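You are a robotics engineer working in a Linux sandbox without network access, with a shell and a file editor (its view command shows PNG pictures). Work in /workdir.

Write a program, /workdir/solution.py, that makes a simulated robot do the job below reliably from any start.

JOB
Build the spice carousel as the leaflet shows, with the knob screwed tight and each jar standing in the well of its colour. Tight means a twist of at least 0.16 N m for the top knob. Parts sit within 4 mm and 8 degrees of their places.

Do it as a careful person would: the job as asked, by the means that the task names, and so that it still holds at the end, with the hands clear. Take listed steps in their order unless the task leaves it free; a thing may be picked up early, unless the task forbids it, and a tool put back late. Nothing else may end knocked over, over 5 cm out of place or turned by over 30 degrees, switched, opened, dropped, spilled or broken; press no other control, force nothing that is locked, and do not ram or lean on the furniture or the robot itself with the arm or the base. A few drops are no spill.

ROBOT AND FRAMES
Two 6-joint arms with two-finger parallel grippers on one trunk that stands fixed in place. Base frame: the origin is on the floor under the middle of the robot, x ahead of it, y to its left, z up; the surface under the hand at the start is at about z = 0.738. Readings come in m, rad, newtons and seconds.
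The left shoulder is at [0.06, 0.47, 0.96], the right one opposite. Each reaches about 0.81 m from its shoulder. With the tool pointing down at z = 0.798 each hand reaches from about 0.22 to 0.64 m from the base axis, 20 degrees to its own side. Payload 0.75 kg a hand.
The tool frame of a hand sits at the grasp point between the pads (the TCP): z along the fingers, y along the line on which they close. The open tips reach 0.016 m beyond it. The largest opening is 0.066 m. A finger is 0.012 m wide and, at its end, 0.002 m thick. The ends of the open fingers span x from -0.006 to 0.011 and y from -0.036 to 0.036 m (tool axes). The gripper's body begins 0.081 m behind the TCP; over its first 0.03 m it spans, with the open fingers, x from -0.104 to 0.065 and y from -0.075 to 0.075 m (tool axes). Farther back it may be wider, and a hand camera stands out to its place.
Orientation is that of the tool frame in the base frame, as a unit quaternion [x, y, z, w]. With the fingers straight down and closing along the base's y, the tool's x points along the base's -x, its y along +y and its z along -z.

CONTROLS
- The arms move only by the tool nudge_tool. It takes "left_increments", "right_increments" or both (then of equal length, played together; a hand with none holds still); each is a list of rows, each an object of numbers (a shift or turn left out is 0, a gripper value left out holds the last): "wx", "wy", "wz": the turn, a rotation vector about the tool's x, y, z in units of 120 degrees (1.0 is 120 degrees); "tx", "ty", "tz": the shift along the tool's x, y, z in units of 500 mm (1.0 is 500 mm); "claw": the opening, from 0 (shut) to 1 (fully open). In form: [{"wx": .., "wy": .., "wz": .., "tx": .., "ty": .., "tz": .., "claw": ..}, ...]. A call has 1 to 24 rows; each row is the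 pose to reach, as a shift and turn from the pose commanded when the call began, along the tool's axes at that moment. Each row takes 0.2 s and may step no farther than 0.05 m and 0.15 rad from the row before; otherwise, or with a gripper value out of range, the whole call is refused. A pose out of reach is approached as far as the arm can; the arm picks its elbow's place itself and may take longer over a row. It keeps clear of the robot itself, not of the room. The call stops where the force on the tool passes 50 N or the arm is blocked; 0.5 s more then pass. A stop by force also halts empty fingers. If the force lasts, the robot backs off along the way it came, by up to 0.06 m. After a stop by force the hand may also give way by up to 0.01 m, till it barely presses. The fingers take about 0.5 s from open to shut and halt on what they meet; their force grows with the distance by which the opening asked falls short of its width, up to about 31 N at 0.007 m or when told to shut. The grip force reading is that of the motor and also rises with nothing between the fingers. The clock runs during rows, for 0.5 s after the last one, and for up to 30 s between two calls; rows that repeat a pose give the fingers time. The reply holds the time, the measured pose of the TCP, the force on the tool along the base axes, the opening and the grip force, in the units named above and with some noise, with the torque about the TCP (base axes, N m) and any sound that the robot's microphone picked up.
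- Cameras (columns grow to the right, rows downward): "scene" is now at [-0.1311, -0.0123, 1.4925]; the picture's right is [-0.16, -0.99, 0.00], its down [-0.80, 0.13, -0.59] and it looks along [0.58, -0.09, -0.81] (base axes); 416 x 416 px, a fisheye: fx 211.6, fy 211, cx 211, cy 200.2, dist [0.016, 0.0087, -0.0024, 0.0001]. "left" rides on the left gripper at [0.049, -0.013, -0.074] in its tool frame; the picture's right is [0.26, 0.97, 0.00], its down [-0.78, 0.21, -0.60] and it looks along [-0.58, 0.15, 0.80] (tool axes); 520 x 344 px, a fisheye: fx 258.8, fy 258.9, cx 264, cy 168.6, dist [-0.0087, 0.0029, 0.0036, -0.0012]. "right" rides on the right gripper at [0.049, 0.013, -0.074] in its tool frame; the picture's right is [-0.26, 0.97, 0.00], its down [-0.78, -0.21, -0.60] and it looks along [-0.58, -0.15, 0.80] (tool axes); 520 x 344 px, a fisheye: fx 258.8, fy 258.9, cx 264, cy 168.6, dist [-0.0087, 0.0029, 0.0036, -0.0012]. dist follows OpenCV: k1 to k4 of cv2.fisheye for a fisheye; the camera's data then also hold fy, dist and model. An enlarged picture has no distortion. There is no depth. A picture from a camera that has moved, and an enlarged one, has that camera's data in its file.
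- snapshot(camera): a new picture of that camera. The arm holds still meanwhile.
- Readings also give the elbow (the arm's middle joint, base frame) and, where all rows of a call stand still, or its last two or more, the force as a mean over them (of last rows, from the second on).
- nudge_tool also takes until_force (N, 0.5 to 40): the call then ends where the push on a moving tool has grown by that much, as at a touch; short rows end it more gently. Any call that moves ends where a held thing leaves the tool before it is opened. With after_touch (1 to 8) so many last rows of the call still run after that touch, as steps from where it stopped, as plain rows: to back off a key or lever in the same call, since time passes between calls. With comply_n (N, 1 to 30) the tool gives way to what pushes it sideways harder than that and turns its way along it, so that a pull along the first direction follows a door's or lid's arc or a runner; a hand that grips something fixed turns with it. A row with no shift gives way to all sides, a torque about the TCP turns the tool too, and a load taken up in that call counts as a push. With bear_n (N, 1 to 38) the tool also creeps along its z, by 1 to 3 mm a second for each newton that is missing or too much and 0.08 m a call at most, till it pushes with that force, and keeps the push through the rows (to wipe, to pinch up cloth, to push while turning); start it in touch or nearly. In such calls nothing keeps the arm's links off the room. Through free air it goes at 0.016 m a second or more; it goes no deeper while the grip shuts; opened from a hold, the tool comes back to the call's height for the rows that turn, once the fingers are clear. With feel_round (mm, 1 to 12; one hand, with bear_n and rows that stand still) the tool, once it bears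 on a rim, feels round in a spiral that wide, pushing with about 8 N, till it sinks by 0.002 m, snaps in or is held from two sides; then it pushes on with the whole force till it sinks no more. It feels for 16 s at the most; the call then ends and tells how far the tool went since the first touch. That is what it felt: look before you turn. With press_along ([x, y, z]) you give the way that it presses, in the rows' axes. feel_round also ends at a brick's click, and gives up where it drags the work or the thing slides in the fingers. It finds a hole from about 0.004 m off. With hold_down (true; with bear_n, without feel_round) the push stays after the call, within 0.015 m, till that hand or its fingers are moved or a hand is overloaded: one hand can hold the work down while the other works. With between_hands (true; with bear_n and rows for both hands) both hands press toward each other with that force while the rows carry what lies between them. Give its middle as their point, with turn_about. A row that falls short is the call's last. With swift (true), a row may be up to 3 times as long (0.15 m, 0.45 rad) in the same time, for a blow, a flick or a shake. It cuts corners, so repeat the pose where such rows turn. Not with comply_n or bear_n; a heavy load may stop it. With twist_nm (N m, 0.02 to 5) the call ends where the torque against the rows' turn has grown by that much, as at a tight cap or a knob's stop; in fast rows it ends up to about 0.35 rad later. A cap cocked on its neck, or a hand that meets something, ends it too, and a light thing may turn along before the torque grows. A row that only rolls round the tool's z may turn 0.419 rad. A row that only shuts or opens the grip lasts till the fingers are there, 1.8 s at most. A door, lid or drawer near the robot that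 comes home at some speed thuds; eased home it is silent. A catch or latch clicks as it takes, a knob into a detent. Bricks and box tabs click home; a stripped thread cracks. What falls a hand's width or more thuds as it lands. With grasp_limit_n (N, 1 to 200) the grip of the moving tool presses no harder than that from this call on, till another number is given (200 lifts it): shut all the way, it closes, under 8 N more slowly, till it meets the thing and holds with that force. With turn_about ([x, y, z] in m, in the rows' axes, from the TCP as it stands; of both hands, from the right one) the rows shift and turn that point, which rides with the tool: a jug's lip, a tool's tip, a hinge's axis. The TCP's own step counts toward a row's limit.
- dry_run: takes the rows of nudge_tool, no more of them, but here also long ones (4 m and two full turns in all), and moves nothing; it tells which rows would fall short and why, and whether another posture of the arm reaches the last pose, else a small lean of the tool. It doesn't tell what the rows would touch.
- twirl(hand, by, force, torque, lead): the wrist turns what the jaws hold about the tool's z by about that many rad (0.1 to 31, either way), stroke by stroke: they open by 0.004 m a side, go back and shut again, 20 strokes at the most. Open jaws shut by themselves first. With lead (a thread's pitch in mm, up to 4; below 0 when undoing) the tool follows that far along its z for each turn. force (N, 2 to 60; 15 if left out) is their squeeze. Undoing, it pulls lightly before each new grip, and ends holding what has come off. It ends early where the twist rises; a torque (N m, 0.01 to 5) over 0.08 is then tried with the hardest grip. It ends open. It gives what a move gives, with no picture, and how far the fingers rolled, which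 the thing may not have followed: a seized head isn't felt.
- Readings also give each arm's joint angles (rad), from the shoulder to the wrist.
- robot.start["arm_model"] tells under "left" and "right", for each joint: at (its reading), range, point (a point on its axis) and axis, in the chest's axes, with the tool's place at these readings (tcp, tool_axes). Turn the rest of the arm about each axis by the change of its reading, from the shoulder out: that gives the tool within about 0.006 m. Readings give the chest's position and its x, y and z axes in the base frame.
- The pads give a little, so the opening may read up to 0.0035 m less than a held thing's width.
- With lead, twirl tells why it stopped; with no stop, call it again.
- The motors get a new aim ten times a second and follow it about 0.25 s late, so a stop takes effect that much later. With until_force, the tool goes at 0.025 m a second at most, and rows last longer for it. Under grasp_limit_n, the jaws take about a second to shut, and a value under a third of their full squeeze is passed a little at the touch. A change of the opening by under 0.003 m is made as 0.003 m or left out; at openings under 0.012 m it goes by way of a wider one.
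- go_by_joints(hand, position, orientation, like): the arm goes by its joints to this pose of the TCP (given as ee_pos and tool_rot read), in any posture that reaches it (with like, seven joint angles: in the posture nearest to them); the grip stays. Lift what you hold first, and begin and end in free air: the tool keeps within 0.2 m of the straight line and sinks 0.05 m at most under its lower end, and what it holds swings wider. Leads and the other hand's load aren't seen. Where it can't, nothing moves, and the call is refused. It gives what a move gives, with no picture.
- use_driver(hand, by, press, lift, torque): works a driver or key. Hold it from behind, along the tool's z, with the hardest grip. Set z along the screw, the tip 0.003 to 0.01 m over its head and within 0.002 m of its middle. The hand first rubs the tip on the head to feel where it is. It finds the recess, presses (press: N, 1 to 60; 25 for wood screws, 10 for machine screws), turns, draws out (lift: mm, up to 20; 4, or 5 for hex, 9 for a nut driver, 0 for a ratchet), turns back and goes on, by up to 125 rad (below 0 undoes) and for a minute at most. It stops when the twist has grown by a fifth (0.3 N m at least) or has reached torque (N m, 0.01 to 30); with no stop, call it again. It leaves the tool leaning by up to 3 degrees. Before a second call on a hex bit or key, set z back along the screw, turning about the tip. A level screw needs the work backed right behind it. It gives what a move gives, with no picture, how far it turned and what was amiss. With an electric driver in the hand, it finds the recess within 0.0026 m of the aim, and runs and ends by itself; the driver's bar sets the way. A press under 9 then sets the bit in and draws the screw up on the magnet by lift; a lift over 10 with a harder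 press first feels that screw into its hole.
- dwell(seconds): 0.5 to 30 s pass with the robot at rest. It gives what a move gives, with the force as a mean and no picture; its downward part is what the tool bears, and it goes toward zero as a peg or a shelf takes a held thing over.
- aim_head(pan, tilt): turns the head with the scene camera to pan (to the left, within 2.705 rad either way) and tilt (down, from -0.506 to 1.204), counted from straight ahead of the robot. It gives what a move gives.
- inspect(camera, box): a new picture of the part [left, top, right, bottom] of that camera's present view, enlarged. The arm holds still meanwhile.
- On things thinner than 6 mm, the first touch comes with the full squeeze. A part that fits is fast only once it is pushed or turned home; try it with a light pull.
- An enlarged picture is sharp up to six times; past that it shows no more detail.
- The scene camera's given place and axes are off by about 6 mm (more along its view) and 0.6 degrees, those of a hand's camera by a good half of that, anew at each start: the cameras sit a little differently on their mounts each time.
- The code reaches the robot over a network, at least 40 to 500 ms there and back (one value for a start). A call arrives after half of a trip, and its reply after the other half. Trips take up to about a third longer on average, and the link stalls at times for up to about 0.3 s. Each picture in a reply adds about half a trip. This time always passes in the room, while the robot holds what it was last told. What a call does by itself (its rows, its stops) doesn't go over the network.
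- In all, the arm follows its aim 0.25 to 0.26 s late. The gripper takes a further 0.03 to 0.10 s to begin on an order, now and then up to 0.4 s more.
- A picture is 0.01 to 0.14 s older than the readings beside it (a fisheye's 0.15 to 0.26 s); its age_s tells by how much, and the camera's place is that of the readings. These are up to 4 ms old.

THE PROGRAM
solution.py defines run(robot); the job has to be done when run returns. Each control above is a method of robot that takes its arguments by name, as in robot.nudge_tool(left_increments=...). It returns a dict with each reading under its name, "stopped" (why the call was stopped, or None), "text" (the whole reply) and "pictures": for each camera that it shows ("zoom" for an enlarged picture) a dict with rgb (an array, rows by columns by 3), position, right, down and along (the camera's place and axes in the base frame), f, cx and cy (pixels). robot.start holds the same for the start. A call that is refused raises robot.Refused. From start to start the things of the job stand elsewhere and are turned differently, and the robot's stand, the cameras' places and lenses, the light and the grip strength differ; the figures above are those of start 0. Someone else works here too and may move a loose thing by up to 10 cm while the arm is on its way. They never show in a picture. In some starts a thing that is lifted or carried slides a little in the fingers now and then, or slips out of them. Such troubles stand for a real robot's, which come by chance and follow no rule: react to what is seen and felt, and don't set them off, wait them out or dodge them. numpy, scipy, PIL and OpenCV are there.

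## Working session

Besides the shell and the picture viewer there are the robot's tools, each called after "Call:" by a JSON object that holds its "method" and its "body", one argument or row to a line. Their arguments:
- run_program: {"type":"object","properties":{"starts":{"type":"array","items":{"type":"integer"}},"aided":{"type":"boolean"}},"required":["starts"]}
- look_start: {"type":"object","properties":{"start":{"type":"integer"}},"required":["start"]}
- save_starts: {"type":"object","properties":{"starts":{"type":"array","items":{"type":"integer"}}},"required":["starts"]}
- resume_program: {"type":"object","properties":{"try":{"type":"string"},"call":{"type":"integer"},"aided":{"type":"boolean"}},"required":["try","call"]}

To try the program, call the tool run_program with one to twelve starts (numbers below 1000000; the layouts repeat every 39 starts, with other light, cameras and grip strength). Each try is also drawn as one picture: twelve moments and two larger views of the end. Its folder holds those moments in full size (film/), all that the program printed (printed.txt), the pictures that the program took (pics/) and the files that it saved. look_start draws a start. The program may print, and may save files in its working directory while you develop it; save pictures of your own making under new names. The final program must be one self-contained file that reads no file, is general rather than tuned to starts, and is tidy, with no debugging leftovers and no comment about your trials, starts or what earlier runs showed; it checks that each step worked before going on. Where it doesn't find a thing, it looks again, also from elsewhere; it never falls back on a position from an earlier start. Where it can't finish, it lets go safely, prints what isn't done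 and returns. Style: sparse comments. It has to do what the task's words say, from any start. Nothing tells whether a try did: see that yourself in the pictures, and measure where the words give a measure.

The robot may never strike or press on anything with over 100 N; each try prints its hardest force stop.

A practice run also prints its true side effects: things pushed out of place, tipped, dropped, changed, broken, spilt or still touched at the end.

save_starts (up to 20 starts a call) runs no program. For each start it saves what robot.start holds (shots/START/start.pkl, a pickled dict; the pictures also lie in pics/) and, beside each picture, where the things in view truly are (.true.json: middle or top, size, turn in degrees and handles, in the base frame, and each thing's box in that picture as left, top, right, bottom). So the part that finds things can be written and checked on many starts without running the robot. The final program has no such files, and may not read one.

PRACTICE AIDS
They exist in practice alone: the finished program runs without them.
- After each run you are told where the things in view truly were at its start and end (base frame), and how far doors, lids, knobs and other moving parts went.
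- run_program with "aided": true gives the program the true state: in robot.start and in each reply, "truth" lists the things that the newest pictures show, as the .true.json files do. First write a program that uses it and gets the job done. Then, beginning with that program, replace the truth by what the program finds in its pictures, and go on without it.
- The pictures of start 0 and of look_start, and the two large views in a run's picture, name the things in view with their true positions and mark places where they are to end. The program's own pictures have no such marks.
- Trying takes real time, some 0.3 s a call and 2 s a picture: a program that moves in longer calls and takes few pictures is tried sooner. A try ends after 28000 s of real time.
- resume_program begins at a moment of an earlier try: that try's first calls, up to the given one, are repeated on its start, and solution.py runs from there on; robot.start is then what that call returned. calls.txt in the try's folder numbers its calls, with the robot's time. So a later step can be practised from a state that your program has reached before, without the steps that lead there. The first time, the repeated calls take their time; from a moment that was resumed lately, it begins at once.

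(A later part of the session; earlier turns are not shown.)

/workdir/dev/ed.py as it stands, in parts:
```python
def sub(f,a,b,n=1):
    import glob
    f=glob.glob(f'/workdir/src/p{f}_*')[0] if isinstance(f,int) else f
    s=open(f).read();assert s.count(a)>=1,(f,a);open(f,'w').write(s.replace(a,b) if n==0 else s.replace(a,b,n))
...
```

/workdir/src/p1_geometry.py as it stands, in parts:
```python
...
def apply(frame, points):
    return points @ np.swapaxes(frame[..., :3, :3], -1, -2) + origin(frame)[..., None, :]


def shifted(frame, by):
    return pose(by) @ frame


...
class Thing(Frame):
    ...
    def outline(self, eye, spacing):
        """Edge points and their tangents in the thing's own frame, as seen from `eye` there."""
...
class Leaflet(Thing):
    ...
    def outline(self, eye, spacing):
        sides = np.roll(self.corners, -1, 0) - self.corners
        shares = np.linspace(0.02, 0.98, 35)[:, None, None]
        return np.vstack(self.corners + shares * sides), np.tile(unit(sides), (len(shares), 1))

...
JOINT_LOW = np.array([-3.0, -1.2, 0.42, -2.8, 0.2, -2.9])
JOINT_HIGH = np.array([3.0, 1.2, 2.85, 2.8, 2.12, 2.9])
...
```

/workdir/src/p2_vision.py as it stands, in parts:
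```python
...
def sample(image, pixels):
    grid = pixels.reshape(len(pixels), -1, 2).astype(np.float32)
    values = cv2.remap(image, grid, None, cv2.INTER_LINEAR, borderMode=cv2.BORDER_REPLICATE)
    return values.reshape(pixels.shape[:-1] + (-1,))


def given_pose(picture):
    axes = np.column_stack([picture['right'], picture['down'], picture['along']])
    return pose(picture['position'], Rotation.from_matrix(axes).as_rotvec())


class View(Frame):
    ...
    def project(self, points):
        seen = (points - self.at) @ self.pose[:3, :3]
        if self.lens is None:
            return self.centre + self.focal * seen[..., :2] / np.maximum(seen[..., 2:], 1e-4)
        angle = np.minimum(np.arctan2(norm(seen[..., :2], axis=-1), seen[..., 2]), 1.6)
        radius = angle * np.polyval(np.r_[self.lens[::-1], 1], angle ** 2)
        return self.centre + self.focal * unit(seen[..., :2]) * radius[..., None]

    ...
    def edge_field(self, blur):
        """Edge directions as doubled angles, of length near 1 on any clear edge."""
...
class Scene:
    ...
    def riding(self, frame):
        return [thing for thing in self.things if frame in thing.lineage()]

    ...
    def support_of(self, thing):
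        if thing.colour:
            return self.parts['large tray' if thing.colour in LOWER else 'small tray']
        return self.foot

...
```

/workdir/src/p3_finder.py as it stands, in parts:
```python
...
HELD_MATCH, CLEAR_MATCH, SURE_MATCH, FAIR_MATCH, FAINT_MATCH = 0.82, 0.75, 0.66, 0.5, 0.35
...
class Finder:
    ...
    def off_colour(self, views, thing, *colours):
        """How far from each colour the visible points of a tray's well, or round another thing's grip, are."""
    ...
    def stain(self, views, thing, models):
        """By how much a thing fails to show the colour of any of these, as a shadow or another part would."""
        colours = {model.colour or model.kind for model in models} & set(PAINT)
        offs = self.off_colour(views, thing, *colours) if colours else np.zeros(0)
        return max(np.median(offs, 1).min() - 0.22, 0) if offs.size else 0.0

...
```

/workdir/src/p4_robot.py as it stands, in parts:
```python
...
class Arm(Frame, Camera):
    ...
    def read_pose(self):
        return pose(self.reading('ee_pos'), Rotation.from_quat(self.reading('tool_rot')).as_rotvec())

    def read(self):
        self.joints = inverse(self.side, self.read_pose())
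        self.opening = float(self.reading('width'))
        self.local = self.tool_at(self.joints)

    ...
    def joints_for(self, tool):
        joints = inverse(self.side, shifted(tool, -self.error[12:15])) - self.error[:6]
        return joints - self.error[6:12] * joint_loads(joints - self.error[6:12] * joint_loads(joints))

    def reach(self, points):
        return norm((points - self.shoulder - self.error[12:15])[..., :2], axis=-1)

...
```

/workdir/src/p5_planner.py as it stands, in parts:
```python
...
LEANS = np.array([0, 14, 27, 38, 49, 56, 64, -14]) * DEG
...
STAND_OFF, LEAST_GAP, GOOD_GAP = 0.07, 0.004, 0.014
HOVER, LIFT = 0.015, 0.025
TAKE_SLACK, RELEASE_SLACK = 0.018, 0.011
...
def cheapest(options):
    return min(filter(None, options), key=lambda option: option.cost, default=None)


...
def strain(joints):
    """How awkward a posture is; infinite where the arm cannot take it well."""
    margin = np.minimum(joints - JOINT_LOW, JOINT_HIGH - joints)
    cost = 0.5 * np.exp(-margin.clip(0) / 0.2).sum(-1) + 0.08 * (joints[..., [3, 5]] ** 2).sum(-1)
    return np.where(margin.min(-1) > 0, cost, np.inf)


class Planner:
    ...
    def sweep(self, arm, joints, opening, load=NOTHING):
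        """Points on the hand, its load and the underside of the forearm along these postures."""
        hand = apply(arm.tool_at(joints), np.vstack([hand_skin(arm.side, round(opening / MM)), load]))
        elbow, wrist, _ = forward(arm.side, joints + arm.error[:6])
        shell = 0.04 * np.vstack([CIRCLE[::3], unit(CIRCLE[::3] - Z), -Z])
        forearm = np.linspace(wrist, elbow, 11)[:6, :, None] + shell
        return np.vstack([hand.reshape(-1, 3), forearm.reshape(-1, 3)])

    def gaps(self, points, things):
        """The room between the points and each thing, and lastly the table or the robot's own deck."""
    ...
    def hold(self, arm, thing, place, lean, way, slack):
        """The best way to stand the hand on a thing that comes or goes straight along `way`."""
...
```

```bash
cd /workdir; ls; ls src dev; cat dev/build.sh; cat dev/ed.py; awk 'length>120{print FILENAME": "FNR": "$0}' src/p*; grep -n "self.mount" src/*
```

```text
bak
dev
pics
runs
shots
solution.py
src
start0
dev:
a.txt
b.txt
build.sh
cal1.pkl
cases
cases.py
close.pkl
col.pkl
e1.py
ed.py
fit0.py
haul.py
ins.py
ins2.py
kin0.py
knob1.py
knobcases.pkl
lay.py
lay1.png
lay2.png
lib0.py
live.py
load.py
m.png
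m2.png
mkcases.py
mont.py
moves.py
pics.py
rb.sh
replay.py
resume.py
shape.py
slid.py
slips.py
snap.py
states
stop1.py
stopn.py
sum.py
t1.py
t10.py
t11.py
t12.py
t13.py
t14.py
t15.py
t16.py
t2.py
t3.py
t4.py
t5.py
t6.py
t7.py
t8.py
t9.py
tfind.py
tgauge.py
tlose.py
tr.sh
trace.py
tw.py
tx.py
wd.py
wrap.py
x1.py
x2.py
x3.py
x4.py
x5.py
x_lay.py
xknob.py

src:
p1_geometry.py
p2_vision.py
p3_finder.py
p4_robot.py
p5_planner.py
p6_worker.py
p7_job.py
#!/bin/bash
# build.sh final | build.sh dev [extra.py...]   (RESUME="('path',n)")
cd /workdir
if [ "$1" = final ]; then cat src/p[0-9]*.py > solution.py; exit; fi
shift
( cat src/p[0-9]*.py; for f in "$@"; do echo; cat $f; done; echo "RESUME=${RESUME:-None}"; cat dev/wrap.py ) > solution.py
def sub(f,a,b,n=1):
    import glob
    f=glob.glob(f'/workdir/src/p{f}_*')[0] if isinstance(f,int) else f
    s=open(f).read();assert s.count(a)>=1,(f,a);open(f,'w').write(s.replace(a,b) if n==0 else s.replace(a,b,n))
def between(f,a,b,new):
    import glob
    f=glob.glob(f'/workdir/src/p{f}_*')[0] if isinstance(f,int) else f
    s=open(f).read();i=s.index(a);j=s.index(b,i+1) if b else len(s);open(f,'w').write(s[:i]+new+s[j:])
src/p2_vision.py: 221:             score = sum((sample(view.edge_field(blur), view.project(apply(moves, rows[:, :3]))) * rows[:, 3:]).sum((1, 2))
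src/p2_vision.py: 252:                 slopes = np.column_stack([pull, np.cross(outline.points, pull), ((outline.points - thing.at) * pull).sum(1)])
src/p3_finder.py: 9: FIND_MATCH = {'foot': 0.62, 'large tray': 0.56, 'small tray': 0.56, 'jar': 0.75, 'column': 0.8, 'knob': 0.7, 'bearing': 0.66}
src/p3_finder.py: 225:         costs = [[np.median(np.r_[self.off_colour(views, jar, other.colour)[0], 0.5]) for other in missing] for jar in found]
src/p5_planner.py: 104:         holds = {(arm, lean): self.hold(arm, thing, place, lean, LIFT * Z, TAKE_SLACK) for arm in self.arms for lean in leans}
src/p5_planner.py: 113:         return cheapest(self.hold(arm, foot, foot.pose, lean, way, TAKE_SLACK) for arm in self.arms for lean in LEANS[4:6])
src/p5_planner.py: 121:             fits = [np.isfinite(strain(one)) and self.gaps(self.sweep(arm, one[None], arm.opening), others).min() > LEAST_GAP
src/p5_planner.py: 140:             cost += 5 * np.min([abs(arm.reach(spots) - 0.43 - 0.2 * np.sin(lean)) - 0.12 for arm, lean in ways], 0).clip(0)
src/p5_planner.py: 190:             legs = (arm.joints_for(shifted(tool, np.linspace(0, move, 6))).clip(JOINT_LOW, JOINT_HIGH) for move in moves)
src/p5_planner.py: 216:             cost = norm(spot - foot.at) + 2.5 * far.reach(spot) + 0.15 * (near.reach(knob.at) > max(far.reach(knob.at), 0.58))
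src/p6_worker.py: 131:                 if share > 0.4 and match < FAIR_MATCH and (thing.parent is scene.table or finder.stain(views, thing, [thing])):
src/p6_worker.py: 133:         nearly_placed = [thing for thing in scene.kit if not thing.parent and scene.support_of(thing) in scene.riding(scene.foot)
src/p7_job.py: 231:         """Takes a thing down the rod by about this depth, twisting it to and fro if pressed; returns how far it went."""
src/p4_robot.py:87:        self.mount = inv(self.read_pose()) @ given_pose(link.readings['pictures'][name])
```

```bash
cd /workdir; sed -n 216,224p src/p2_vision.py; sed -n 248,255p src/p2_vision.py; sed -n 130,136p src/p6_worker.py; sed -n 80,95p src/p4_robot.py; sed -n 119,123p src/p5_planner.py
```

```text
        tries = self.random.normal(size=(3 * count, 6)) * doubt
        tries[0] = 0
        for blur, shrink in ((2.5, 0.4), (1.5, 0.2), (1.5, 0.1), (0, 0.05), (0, 0)):
            moves = pose(tries[:, :3], tries[:, 3:])
            moves = frame.pose @ (inv(moves) if frame in views else moves) @ inv(frame.pose)
            score = sum((sample(view.edge_field(blur), view.project(apply(moves, rows[:, :3]))) * rows[:, 3:]).sum((1, 2))
                        for view, rows in seen.items())
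            best = tries[np.argsort(0.15 * ((tries / (doubt + 1e-9)) ** 2).sum(1) - score)[:count // 20]]
            tries = np.vstack([best, np.repeat(best, 20, 0) + self.random.normal(size=(count, 6)) * doubt * shrink])
                if view in rig_moves:
                    chain[:6, slots[view.rig]] = -rig_moves[view]
                nudged = view.project(outline.points + 1e-6 * np.eye(3)[:, None])
                pull = ((nudged - outline.pixels) * outline.normals).sum(2).T / 1e-6
                slopes = np.column_stack([pull, np.cross(outline.points, pull), ((outline.points - thing.at) * pull).sum(1)])
                offset, clear = view.nearest_edges(outline, window)
                blocks.append((slopes, chain * sigma, offset, clear / (1 + (0.4 * MM * norm(pull, axis=1)) ** 2)))
            step = np.zeros(len(sigma))
                match, share = scene.match(views, scene.riding(thing))
                if share > 0.4 and match < FAIR_MATCH and (thing.parent is scene.table or finder.stain(views, thing, [thing])):
                    thing.lose()
        nearly_placed = [thing for thing in scene.kit if not thing.parent and scene.support_of(thing) in scene.riding(scene.foot)
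                         and norm((thing.at - scene.seat_of(thing))[:2]) < 0.05]
        for thing in nearly_placed:
            finder.find_at_place(views, thing, CLEAR_MATCH)

    def __init__(self, link, name):
        super().__init__()
        self.link, self.name, self.side = link, name, 1 if name == 'right' else -1
        self.error, self.sunk, self.lag = np.zeros(len(self.error_doubt)), 0.0, Lag()
        self.error[7:9] = 0.02 * DEG, 0.15 * DEG
        self.shoulder = shoulder_of(self.side)
        self.mount = inv(self.read_pose()) @ given_pose(link.readings['pictures'][name])
        self.rest = inverse(self.side, pose(self.shoulder + [0.25, 0, 0.15], np.pi * Y))
        self.lose_aim()

    def reading(self, what):
        return np.array(self.link.readings[f'{self.name}_{what}'])

    def read_pose(self):
        return pose(self.reading('ee_pos'), Rotation.from_quat(self.reading('tool_rot')).as_rotvec())
            joints = arm.joints_for(place @ about(Z, turns) @ inv(thing.local))
            others = [other for other in self.scene.others(arm) if other is not self.scene.foot]
            fits = [np.isfinite(strain(one)) and self.gaps(self.sweep(arm, one[None], arm.opening), others).min() > LEAST_GAP
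                    for one in joints[1:]]
            limits.append(turns[(fits + [False]).index(False)])
```

```bash
cd /workdir; cat src/p7_job.py
```

```text
# ---------------------------------------------------------------- handling things

PAD_SLIP = np.array([3 * MM, 0, 3 * MM, 0, 8 * DEG, 0])


class Handler(Looker):
    """Picks things up and sets them down."""

    def ground_under(self, thing):
        """What would bear the held thing if the fingers opened, if anything."""
        scene = self.scene
        if thing is scene.foot or apply(thing.pose, thing.skin())[:, 2].min() < scene.table.at[2] + 4 * MM:
            return scene.table
        from_mouth = thing.at - self.scene.mouth_of(thing)
        return self.scene.support_of(thing) if norm(from_mouth[:2]) < 0.02 and from_mouth[2] < -3 * MM else None

    def is_gripped(self, arm, thing):
        return -5 * MM < arm.opening - thing.grip_width < 4 * MM

    def grip(self, hold):
        self.hold, arm, thing = hold, hold.arm, hold.thing
        arm.set_opening(thing.grip_width + TAKE_SLACK)
        self.travel(arm, backed(hold.tool, STAND_OFF))
        for near, across in ((backed(hold.tool, 0.027), 2.5 * MM), (raised(hold.tool, 4 * MM), 1.2 * MM)):
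            self.sight(arm, thing)
            moved = thing.pose @ inv(hold.place)
            arm.settle(moved @ near, across, 4 * MM)
        arm.settle(moved @ hold.tool, 2 * MM, MM + thing.height / 40)
        self.close_on(arm, thing)

    def close_on(self, arm, thing):
        arm.set_opening(0)
        if not self.is_gripped(arm, thing):
            arm.set_opening(thing.grip_width + TAKE_SLACK)
            self.finder.disbelieve(thing)
            raise Trouble(f'the fingers missed the {thing.name}')
        thing.attach(arm)
        thing.local[1, 3] = 0

    def take(self, hold):
        """Lifts a thing. If it slides far in the fingers, it is put back and gripped anew."""
        arm, thing = hold.arm, hold.thing
        for _ in range(3):
            self.grip(hold)
            back, gripped = hold._replace(tool=arm.pose, place=thing.pose), thing.local
            arm.slide(raised(arm.pose, LIFT))
            self.gauge(arm, thing)
            if norm(apply(thing.local @ inv(gripped), PAD[None]) - PAD) < 7 * MM:
                return
            self.set_down(back)
        raise Trouble(f'the {thing.name} keeps sliding in the fingers')

    def gauge(self, arm, thing, least=FAIR_MATCH):
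        """Measures how a thing sits in the hand, also if it has slid or swung between the pads."""
        views = [arm.look()]
        if not self.is_gripped(arm, thing):
            raise Trouble(f'the {thing.name} has left the hand')
        doubt, good = spread(1.5, 1.5, 2, 2) if thing.kind in WELLS else spread(1.5, 1, 1), HELD_MATCH
        if thing.kind == 'knob':  # its lobes tell little of its range and tilt
            doubt, good = spread(1.5), FAIR_MATCH
        before = thing.pose
        match = self.track(views, {thing: doubt})
        tried = [(match + 0.1, match, thing.pose)]
        for drop in np.arange(0, min(thing.height / 2, 0.02), 7 * MM) if match < good else ():
            thing.attach(Frame(arm, pose(PAD)), raised(before, -drop))
            slid = self.track(views, {thing.parent: PAD_SLIP, thing: doubt / 3})
            tried.append((slid, slid, thing.pose))
        _, match, place = max(tried, key=lambda fit: fit[0])
        thing.attach(arm, place)
        if match < least:
            raise Trouble(f'the {thing.name} does not sit well in the hand')
        return views

    def tool_for(self, thing, spot):
        """The tool's pose that stands the held thing upright on this spot."""
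        return upright(thing.pose, spot) @ inv(thing.local)

    def let_go(self, arm, thing, ground):
        scene = self.scene
        arm.relax()
        arm.set_opening(thing.grip_width + RELEASE_SLACK)
        if ground is scene.table:
            spot = np.r_[thing.at[:2], ground.at[2] + thing.radius * thing.lying]
        elif ground is scene.foot:
            spot = np.r_[thing.at[:2], max(thing.at[2], self.scene.seat_of(thing)[2])]
            ground.attach(scene.table, shifted(ground.pose, (spot - ground.at) * [1, 1, 0]))
        else:
            spot = self.scene.seat_of(thing)
        thing.attach(ground, laid(spot, bearing_of(axis_of(thing.pose))) if thing.lying else upright(thing.pose, spot))

    def release(self, arm, thing, ground):
        self.let_go(arm, thing, ground)
        arm.slide(backed(arm.pose, STAND_OFF), 0.012)

    def set_down(self, hold):
        arm, thing, table = hold.arm, hold.thing, self.scene.table
        self.travel(arm, raised(hold.tool, LIFT))
        self.gauge(arm, thing, least=0)
        tool = hold.tool if thing.fallen else self.tool_for(thing, origin(hold.place))
        arm.slide(raised(tool, 6 * MM))
        arm.slide(tool, 0.003, touching=True)
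        if thing.at[2] > origin(hold.place)[2] + 8 * MM:
            raise Trouble(f'the {thing.name} does not come down on the table')
        self.release(arm, thing, table)
        self.sight(arm, thing)

    def clear_away(self, thing, keep_clear, onward=None, depth=0):
        """Moves a thing to a free spot, and first whatever is in the way of that."""
        for _ in range(4 if depth < 3 else 0):
            move = self.planner.relay(thing, keep_clear, onward) if onward else self.planner.aside(thing, keep_clear)
            move = move or thing.fallen and self.planner.lay_anew(thing, keep_clear)
            if not move:
                break
            if not move.take.blockers:
                self.take(move.take)
                return self.set_down(move.put)
            self.clear_away(move.take.blockers[0], np.vstack([keep_clear, move.take.swept]), depth=depth + 1)
        self.planner.hemmed_in[thing] += 1
        raise Trouble(f'there is no way to move the {thing.name}')

    def free_hand(self):
        """Gets the working hand out into free air; it keeps only what would fall."""
        arm, thing = self.hold.arm, self.hold.thing
        arm.act('dwell', seconds=1.5)
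        if thing.parent is arm and not self.is_gripped(arm, thing):
            thing.lose()
            arm.set_opening(arm.opening + RELEASE_SLACK)
        if thing.parent is not arm:
            arm.slide(backed(arm.pose, STAND_OFF / 2), touching=True)
        elif self.ground_under(thing):
            self.release(arm, thing, self.ground_under(thing))

    def recover(self):
        """Empties the hands and finds out how things stand."""
        hold, planner = self.hold, self.planner
        if hold:
            planner.failed_holds.append(hold)
            self.free_hand()
        self.survey()
        if hold and hold.thing.parent is hold.arm:
            move = planner.aside(hold.thing, planner.surround(self.scene.foot.at), takes={(hold.arm, hold.lean): hold})
            self.set_down(move.put if move else hold)
        self.hold = None

    def stand_down(self):
        """Lowers what is still held till something bears it, lets go and takes the hands away."""
        for arm in self.arms:
            if self.scene.riding(arm):
                with contextlib.suppress(Trouble):
                    down = raised(arm.pose, self.scene.table.at[2] + 0.018 - arm.at[2])
                    arm.follow([arm.line(down)], 0.008, True, until_force=15)
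            with contextlib.suppress(Trouble):
                arm.set_opening(arm.opening + RELEASE_SLACK)
                self.withdraw(arm)


# ---------------------------------------------------------------- the job

STEPS = ('bearing', 'large tray', *LOWER, 'column', 'small tray', 'knob', *UPPER)
STROKE, FOOT_LIFT, LIGHT_PRESS, FIRM_PRESS = 0.018, 6.5, 6.0, 17.0
SNUG_TWIST, LEAST_TWIST, TIGHT_TWIST = 0.1, 0.19, 0.27
SPIN_END = 2.8
PATIENCE = 7


class Builder(Handler):
    def __init__(self, robot):
        super().__init__(robot)
        self.steps = [{**self.scene.parts, **self.scene.jars}[step] for step in STEPS]
        self.work_spot, self.knob_twist, self.pushes = None, 0.0, Counter()

    def place_foot(self):
        """Slides the foot to where both arms can work on it; it is too heavy to lift."""
        planner, foot = self.planner, self.scene.foot
        for spot in planner.work_spots()[:40]:
            if norm(spot.at - foot.at) < 0.012 or planner.drag(spot.at - foot.at):
                break
        else:
            raise Trouble('there is no place for the foot')
        for blocker in spot.blockers:
            if blocker.distance(spot.ground).min() < 0.01:
                self.clear_away(blocker, spot.ground)
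        for _ in range(6):
            hold = norm(spot.at - foot.at) > 0.012 and planner.drag(spot.at - foot.at)
            if not hold:
                break
            if hold.blockers:
                self.clear_away(hold.blockers[0], np.vstack([spot.ground, hold.swept]))
            else:
                self.drag_foot(hold, spot.at)
        if norm(spot.at - foot.at) > 0.02:
            raise Trouble('the foot does not come to its place')
        self.work_spot = spot.at

    def drag_foot(self, hold, spot):
        arm, foot = hold.arm, hold.thing
        self.grip(hold)
        arm.haul(shifted(arm.pose, spot - foot.at), FOOT_LIFT)
        self.release(arm, foot, self.scene.table)
        self.sight(arm, foot)

    def insert(self, hold, depth):
        """Lowers the held thing by `depth` into its place, trying aside while it lands on a rim."""
        arm, thing, foot = hold.arm, hold.thing, self.scene.foot
        self.travel(arm, shifted(hold.tool, self.scene.mouth_of(thing) + HOVER * Z - origin(hold.place)))
        for count in range(16):
            if not self.track(self.gauge(arm, thing), self.scene.freedom(foot, 1.5, 1)):
                self.head.look()
                self.locate([self.close_up(foot)], foot, 1)
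            aside = MM * np.sqrt(max(count - 1, 0)) * level(count * 137.5 * DEG)
            tool = self.tool_for(thing, self.scene.mouth_of(thing) + aside)
            arm.slide(raised(tool, 9 * MM))
            arm.settle(raised(tool, 4 * MM), (0.9 if thing.colour else 0.5) * MM, 2.5 * MM, origin(thing.local), 6)
            arm.slide(shifted(arm.pose, arm.miss(raised(tool, -depth), origin(thing.local))), 0.003, touching=True)
            sunk = self.scene.mouth_of(thing)[2] - thing.at[2]
            if self.thread_catches(arm) if thing.kind == 'knob' else sunk > 0.45 * depth:
                return
            arm.slide(raised(tool, HOVER))
        raise Trouble(f'the {thing.name} does not go into its place')

    @staticmethod
    def thread_catches(arm):
        """Presses the held knob onto the thread and tries it with a light pull."""
        arm.relax(LIGHT_PRESS)
        arm.turn_on(0.06)
        height = arm.at[2]
        arm.slide(raised(arm.pose, 5 * MM), 0.003, touching=True)
        return arm.at[2] < height + 1.4 * MM

    def stroke(self, arm, thing, place, depth, press):
        """Takes a thing down the rod by about this depth, twisting it to and fro if pressed; returns how far it went."""
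        start, seat = thing.at[2], self.scene.seat_of(thing)[2]
        place = upright(place, origin(place) * [1, 1, 0])
        turns = np.zeros(3)
        if press:
            turns = self.planner.twist(arm, thing, raised(place, max(start - depth - STROKE, seat)))
        tools = raised(place, np.linspace(start, start - depth, len(turns))) @ about(Z, turns) @ inv(thing.local)
        arm.follow([arm.joints_for(tools)[1:]], 0.021 if press else 0.006, True, press)
        return start - thing.at[2]

    def slide_down(self, arm, thing):
        """Slides the held thing down the rod, pressing lightly where it catches."""
        place, seat, press = thing.pose, self.scene.seat_of(thing)[2], 0.0
        for _ in range(30):
            depth = min(STROKE / 2 if press else STROKE, thing.at[2] - seat + 3 * MM)
            gain = self.stroke(arm, thing, place, max(depth, 3 * MM), press)
            press = press + 4 if gain < STROKE / 2 else 0.0
            if depth < STROKE and thing.at[2] < seat + 5 * MM or press > 8:
                return

    def work_down(self, arm, bearing):
        """The bearing may sit tighter on the rod than in the pads. So it is twisted down under
        a light push and gripped anew now and then, lower down while the foot leaves room."""
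        foot, place, seat = self.scene.foot, bearing.pose, self.scene.seat_of(bearing)[2]
        tool, press, gain, height, floor = self.tool_for(bearing, np.zeros(3)), 4.0, 5 * MM, np.inf, seat - 2 * MM
        for _ in range(25):
            for _ in range(5):
                gain = self.stroke(arm, bearing, place, np.clip(min(gain, bearing.at[2] - floor), MM, STROKE), press)
                press = np.clip(press + 2 * (gain < 4 * MM) - 2 * (gain > 0.01), 2, 12)
                if bearing.at[2] < floor:
                    break
            self.let_go(arm, bearing, foot)
            self.sight(arm, bearing)
            if not seat + MM < bearing.at[2] < height - MM:
                return
            place, height = upright(place, bearing.middle - bearing.height / 2 * Z), bearing.at[2]
            if height < seat + 0.08:  # too near the rod for the hand to right a tilt
                bearing.attach(foot, place)
            lower, floor = (4 * MM, seat + 0.014) if height > seat + 0.02 else (0.0, seat - 2 * MM)
            arm.settle(shifted(tool, origin(place) - lower * Z), MM, 1.5 * MM)
            self.close_on(arm, bearing)
        raise Trouble('the bearing does not go down the rod')

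    def regrip(self, arm, knob):
        """Lets go of the knob, turns the hand back and takes the knob again right on its axis.
        Returns the twist that the empty hand reads."""
        self.let_go(arm, knob, self.scene.foot)
        arm.spin(-SPIN_END, 0.4)
        idle = arm.turn_on(0.06)
        self.sight(arm, knob)
        tool = self.planner.tools_on(knob, np.eye(4), 0)[0]
        arm.settle(upright(arm.pose @ inv(tool), knob.at) @ tool, 0.6 * MM, 1.5 * MM)
        self.close_on(arm, knob)
        return idle

    def tighten(self, arm, idle):
        """Turns on in small steps till the knob bears the twist, and returns the most that it bore."""
        arm.relax(FIRM_PRESS)
        twists, most = [0, 0], 0.0
        while most < TIGHT_TWIST and len(twists) < 32:
            twists.append(arm.turn_on(0.025) - idle)
            most = max(most, np.mean(twists[-3:]))
        return most

    def screw_down(self, arm, knob):
        """Runs the knob down stroke by stroke. Pressing on it keeps the foot from turning along."""
        idle, self.knob_twist = [], 0.0
        for _ in range(16):
            arm.relax(LIGHT_PRESS)
            snug = arm.spin(SPIN_END, 0.12, twist_nm=SNUG_TWIST)
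            seated = knob.at[2] < self.scene.seat_of(knob)[2] + 5 * MM
            if snug and not seated:
                arm.relax(-4.0)
                arm.spin(-SPIN_END, 0.12)
                if not self.thread_catches(arm):
                    raise Trouble('the knob sat askew on its thread')
            idle.append(self.regrip(arm, knob))
            if seated and (snug or len(idle) > 8):
                before, self.knob_twist = self.knob_twist, self.tighten(arm, np.mean(idle))
                if self.knob_twist > TIGHT_TWIST or min(before, self.knob_twist) > LEAST_TWIST:
                    return
        raise Trouble('the knob does not get tight')

    def fasten(self, arm, thing):
        """Takes the held thing the rest of its way, lets go and sees how it sits."""
        scene = self.scene
        if thing.kind == 'knob' and self.hold.lean == 0:
            self.screw_down(arm, thing)
        elif thing.kind == 'bearing':
            self.work_down(arm, thing)
        elif thing.kind in STACK[:-1]:
            self.slide_down(arm, thing)
        self.pushes[thing] += 1
        self.release(arm, thing, self.scene.support_of(thing))
        views = [arm.look()]
        if thing.kind == 'knob':
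            self.survey()
        self.head.look()
        views.append(self.close_up(scene.foot))
        doubts = scene.freedom(scene.foot, 3, 1.5)
        doubts[thing] = doubts.get(thing, 0) + (spread(1.5) if thing.colour else spread(z=2))
        if not self.track(views, doubts) or scene.match(views, [thing])[0] < FAIR_MATCH:
            raise Trouble(f'the {thing.name} is not seen in its place')
        if self.pushes[thing] > 2 and not self.is_done(thing):
            raise Trouble(f'the {thing.name} does not go all the way down')

    def is_done(self, thing):
        if not thing.known or thing.parent is not self.scene.support_of(thing):
            return False
        off = thing.at - self.scene.seat_of(thing)
        if thing.kind == 'knob':
            return self.knob_twist > LEAST_TWIST and off[2] < 5 * MM
        proud = (4 if self.pushes[thing] < 2 else 6) * MM
        return norm(off[:2]) < 4 * MM and off[2] < proud and tilt_of(thing.pose) < 6 * DEG

    def bring(self, thing):
        """Makes one move toward getting this thing to its place."""
        scene, planner = self.scene, self.planner
        seat, keep_clear = self.scene.seat_of(thing), planner.surround(scene.foot.at)
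        rise = self.scene.mouth_of(thing)[2] + HOVER - seat[2]
        screwing = thing.kind == 'knob' and (thing.parent is scene.foot or not planner.hemmed_in[thing])
        puts = planner.puts(thing, pose(seat), rise, itertools.product(self.arms, [0] if screwing else LEANS))
        if not puts:
            raise Trouble(f'the place of the {thing.name} is out of reach')
        if thing.parent is scene.foot:
            move = planner.pair(puts, puts)
        else:
            move = planner.pair(planner.takes(thing, thing.pose, {lean for _, lean in puts}), puts)
        if not move:
            self.clear_away(thing, keep_clear, puts)
        elif move.take.blockers or move.put.blockers:
            blocker = (move.take.blockers + move.put.blockers)[0]
            self.clear_away(blocker, np.vstack([keep_clear, move.take.swept, move.put.swept]))
        elif thing.parent is scene.foot:
            self.grip(move.put._replace(tool=shifted(move.put.tool, thing.at - seat), place=thing.pose))
            self.fasten(move.put.arm, thing)
        else:
            self.take(move.take)
            self.insert(move.put, {'jar': 13, 'knob': 4}.get(thing.kind, 8) * MM)
            self.fasten(move.put.arm, thing)

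    def open_steps(self):
        return [thing for thing in self.steps if not self.is_done(thing)]

    def work(self):
        """Does the next thing that is due; tells whether the carousel is finished."""
        foot = self.scene.foot
        if self.planner.borders is None:
            self.first_survey()
        elif not self.open_steps():
            for arm in self.arms:
                self.rest(arm)
            self.survey()
            return not self.open_steps()
        elif not (foot.known and self.open_steps()[0].known):
            raise Trouble('a part that is due cannot be seen')
        elif self.work_spot is None or norm(foot.at - self.work_spot) > 0.03 and len(self.scene.riding(foot)) == 1:
            self.place_foot()
        else:
            self.bring(self.open_steps()[0])
        return False

    def build(self):
        troubles, upset = Counter(), False
        for _ in range(70):
            try:
                if upset and self.planner.borders is not None:
                    self.recover()
                upset = False
                if max(troubles.values(), default=0) > PATIENCE or self.work():
                    return
            except (Trouble, ValueError) as trouble:
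                print(f'Looking again, since {trouble}.')
                upset = True
                troubles[len(self.open_steps())] += 1
                if max(troubles.values()) > PATIENCE + 2:
                    return


def run(robot):
    builder = Builder(robot)
    builder.build()
    builder.stand_down()
    left = ', '.join(thing.name for thing in builder.open_steps())
    print(f'Not done: {left}.' if left else f'The carousel is built; the knob took {builder.knob_twist:.2f} N m.')
```

```bash
cd /workdir; cat > /tmp/e.py <<'EOF'
exec(open('dev/ed.py').read())
sub(4,"        self.mount = inv(self.read_pose()) @ given_pose(link.readings['pictures'][name])\n","")
sub(2,"""            score = sum((sample(view.edge_field(blur), view.project(apply(moves, rows[:, :3]))) * rows[:, 3:]).sum((1, 2))
                        for view, rows in seen.items())
""","""            score = 0
            for view, rows in seen.items():
                edges = sample(view.edge_field(blur), view.project(apply(moves, rows[:, :3])))
                score = score + (edges * rows[:, 3:]).sum((1, 2))
""")
sub(2,"""                slopes = np.column_stack([pull, np.cross(outline.points, pull), ((outline.points - thing.at) * pull).sum(1)])
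""","""                swell = ((outline.points - thing.at) * pull).sum(1)
                slopes = np.column_stack([pull, np.cross(outline.points, pull), swell])
""")
sub(3,"""FIND_MATCH = {'foot': 0.62, 'large tray': 0.56, 'small tray': 0.56, 'jar': 0.75, 'column': 0.8, 'knob': 0.7, 'bearing': 0.66}""",
"""FIND_MATCH = {'foot': 0.62, 'large tray': 0.56, 'small tray': 0.56, 'jar': 0.75, 'column': 0.8, 'knob': 0.7,
              'bearing': 0.66}""")
sub(3,"""        costs = [[np.median(np.r_[self.off_colour(views, jar, other.colour)[0], 0.5]) for other in missing] for jar in found]""",
"""        costs = [[np.median(np.r_[self.off_colour(views, jar, other.colour)[0], 0.5]) for other in missing]
                 for jar in found]""")
sub(5,"""        holds = {(arm, lean): self.hold(arm, thing, place, lean, LIFT * Z, TAKE_SLACK) for arm in self.arms for lean in leans}""",
"""        holds = {(arm, lean): self.hold(arm, thing, place, lean, LIFT * Z, TAKE_SLACK)
                 for arm in self.arms for lean in leans}""")
sub(5,"""        return cheapest(self.hold(arm, foot, foot.pose, lean, way, TAKE_SLACK) for arm in self.arms for lean in LEANS[4:6])""",
"""        return cheapest(self.hold(arm, foot, foot.pose, lean, way, TAKE_SLACK)
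                        for arm in self.arms for lean in LEANS[4:6])""")
sub(5,"""            fits = [np.isfinite(strain(one)) and self.gaps(self.sweep(arm, one[None], arm.opening), others).min() > LEAST_GAP
                    for one in joints[1:]]""",
"""            fits = [np.isfinite(strain(one))
                    and self.gaps(self.sweep(arm, one[None], arm.opening), others).min() > LEAST_GAP
                    for one in joints[1:]]""")
sub(5,"""            cost += 5 * np.min([abs(arm.reach(spots) - 0.43 - 0.2 * np.sin(lean)) - 0.12 for arm, lean in ways], 0).clip(0)""",
"""            awkward = np.min([abs(arm.reach(spots) - 0.43 - 0.2 * np.sin(lean)) for arm, lean in ways], 0)
            cost += 5 * (awkward - 0.12).clip(0)""")
sub(5,"""            legs = (arm.joints_for(shifted(tool, np.linspace(0, move, 6))).clip(JOINT_LOW, JOINT_HIGH) for move in moves)""",
"""            legs = (arm.joints_for(shifted(tool, np.linspace(0, move, 6))).clip(JOINT_LOW, JOINT_HIGH)
                    for move in moves)""")
sub(5,"""            cost = norm(spot - foot.at) + 2.5 * far.reach(spot) + 0.15 * (near.reach(knob.at) > max(far.reach(knob.at), 0.58))""",
"""            knob_afar = near.reach(knob.at) > max(far.reach(knob.at), 0.58)
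            cost = norm(spot - foot.at) + 2.5 * far.reach(spot) + 0.15 * knob_afar""")
sub(6,"""                if share > 0.4 and match < FAIR_MATCH and (thing.parent is scene.table or finder.stain(views, thing, [thing])):
""","""                doubtful = share > 0.4 and match < FAIR_MATCH
                if doubtful and (thing.parent is scene.table or finder.stain(views, thing, [thing])):
""")
sub(6,"""        nearly_placed = [thing for thing in scene.kit if not thing.parent and scene.support_of(thing) in scene.riding(scene.foot)
""","""        nearly_placed = [thing for thing in scene.kit
                         if not thing.parent and scene.support_of(thing) in scene.riding(scene.foot)
""")
sub(7,'''"""Takes a thing down the rod by about this depth, twisting it to and fro if pressed; returns how far it went."""''',
'''"""Takes a thing down the rod by about this depth, twisting it if pressed; returns how far it went."""''')
EOF
python3 /tmp/e.py; awk 'length>120{print FILENAME": "FNR": "$0}' src/p*; grep -n "given_pose" src/*; sed -n 128,150p src/p5_planner.py;  sed -n 213,226p src/p5_planner.py; cat dev/stopn.py dev/wrap.py; echo "MAXT=5;UNTIL=''" > /tmp/o.py; dev/build.sh dev dev/trace.py /tmp/o.py dev/stopn.py; python3 -c "import solution"; mkdir -p bak/src_g; cp src/* bak/src_g/
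```

```text
src/p2_vision.py:12:def given_pose(picture):
src/p2_vision.py:22:        self.rig, self.joints, self.given = rig, joints, given_pose(picture)

    @staticmethod
    def pair(takes, puts):
        return cheapest(Move(takes[way].cost + puts[way].cost, takes[way], puts[way]) for way in takes if way in puts)

    def free_spots(self, thing, keep_clear, stages):
        """Places on the table for a thing, the best first: near, roomy and in easy reach at each stage."""
        spots = self.table_spots(min(thing.radius, 0.045))
        low = keep_clear[keep_clear[:, 2] < self.scene.table.at[2] + thing.height + GOOD_GAP]
        taken = np.vstack([apply(other.pose, other.skin()) for other in self.scene.others(thing)])
        room, leeway = (cKDTree(points[:, :2]).query(spots[:, :2])[0] - (thing.bulk if thing.fallen else thing.radius)
                        for points in (taken, low))
        free = np.minimum(room, leeway) > GOOD_GAP
        cost = 0.5 * norm(spots - thing.at, axis=1) - 4 * room.clip(0, 0.07)
        for ways in stages:
            awkward = np.min([abs(arm.reach(spots) - 0.43 - 0.2 * np.sin(lean)) for arm, lean in ways], 0)
            cost += 5 * (awkward - 0.12).clip(0)
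        chosen = []
        for spot in spots[free][np.argsort(cost[free])]:
            if len(chosen) < 12 and all(norm(spot - other) > 0.05 for other in chosen):
                chosen.append(spot)
        return [pose(spot) for spot in chosen]

        scene, foot, knob, options = self.scene, self.scene.foot, self.scene.parts['knob'], []
        spots = np.vstack([foot.at, self.table_spots(foot.radius - 0.01)])
        for spot in spots[scene.leaflet.distance(spots) > 0.1] if scene.leaflet.known else spots:
            near, far = sorted(self.arms, key=lambda arm: arm.reach(spot))
            if far.reach(spot) > 0.66 or not self.stands_over(near, spot):
                continue
            ground = np.vstack([*np.linspace(foot.at, spot, 20)[:, None] + foot.radius * CIRCLE, self.surround(spot)])
            blockers = [other for other in filter(self.loose, scene.kit) if other.distance(ground).min() < 0.01]
            knob_afar = near.reach(knob.at) > max(far.reach(knob.at), 0.58)
            cost = norm(spot - foot.at) + 2.5 * far.reach(spot) + 0.15 * knob_afar
            cost += sum(0.03 + other.radius + self.hemmed_in[other] for other in blockers)
            options.append(Spot(cost, spot, blockers, ground))
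        return sorted(options, key=lambda option: option.cost)

# stop after MAXT troubles or when the thing UNTIL is done
_rec=Builder.recover;_NT=[0]
def _rec2(s):
    _NT[0]+=1
    if _NT[0]>MAXT: raise RuntimeError('trouble')
    _rec(s)
Builder.recover=_rec2
_w=Builder.work
def _w2(s):
    if any(t.name==UNTIL and s.is_done(t) for t in s.steps): raise RuntimeError('until')
    return _w(s)
Builder.work=_w2
_call3=Link.call
def _call4(s,c,**k):
    if len(REC.log)>1600: raise RuntimeError('too long')
    return _call3(s,c,**k)
Link.call=_call4


# ---- dev wrapper
import pickle as _pk, time as _time, traceback as _tb, os as _os
np.set_printoptions(precision=2,suppress=True,linewidth=200)
class _Rec:
    def __init__(s,robot,old=None,upto=0):
        s.r=robot;s.Refused=robot.Refused;s.old=old[1][:upto] if old else [];s.start=old[0] if old else robot.start;s.log=[];s.truth={}
    def __getattr__(s,n):
        def f(**k):
            if len(s.log)<len(s.old):
                e=s.old[len(s.log)];assert e[0]==n,(len(s.log),e[0],n);r=e[2]
            else:
                try: r=getattr(s.r,n)(**k)
                except s.Refused as x: r=str(x)
            s.log.append((n,k,r))
            if isinstance(r,str): raise s.Refused(r)
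            s.truth.update({t['name']:t for t in r.get('truth',[])})
            return r
        return f
_run=run
def run(robot):
    global REC
    REC=_Rec(robot,*( (_pk.load(open(RESUME[0],'rb')),RESUME[1]) if RESUME else ()))
    try: _run(REC)
    except Exception as x: print([(f.name,f.lineno) for f in _tb.extract_tb(x.__traceback__) if f.name!='g'][2:],repr(x)[:300])
    finally:
        _pk.dump((REC.start,REC.log),open('log.pkl','wb'));print('calls',len(REC.log),'cpu',round(_time.process_time()))
```

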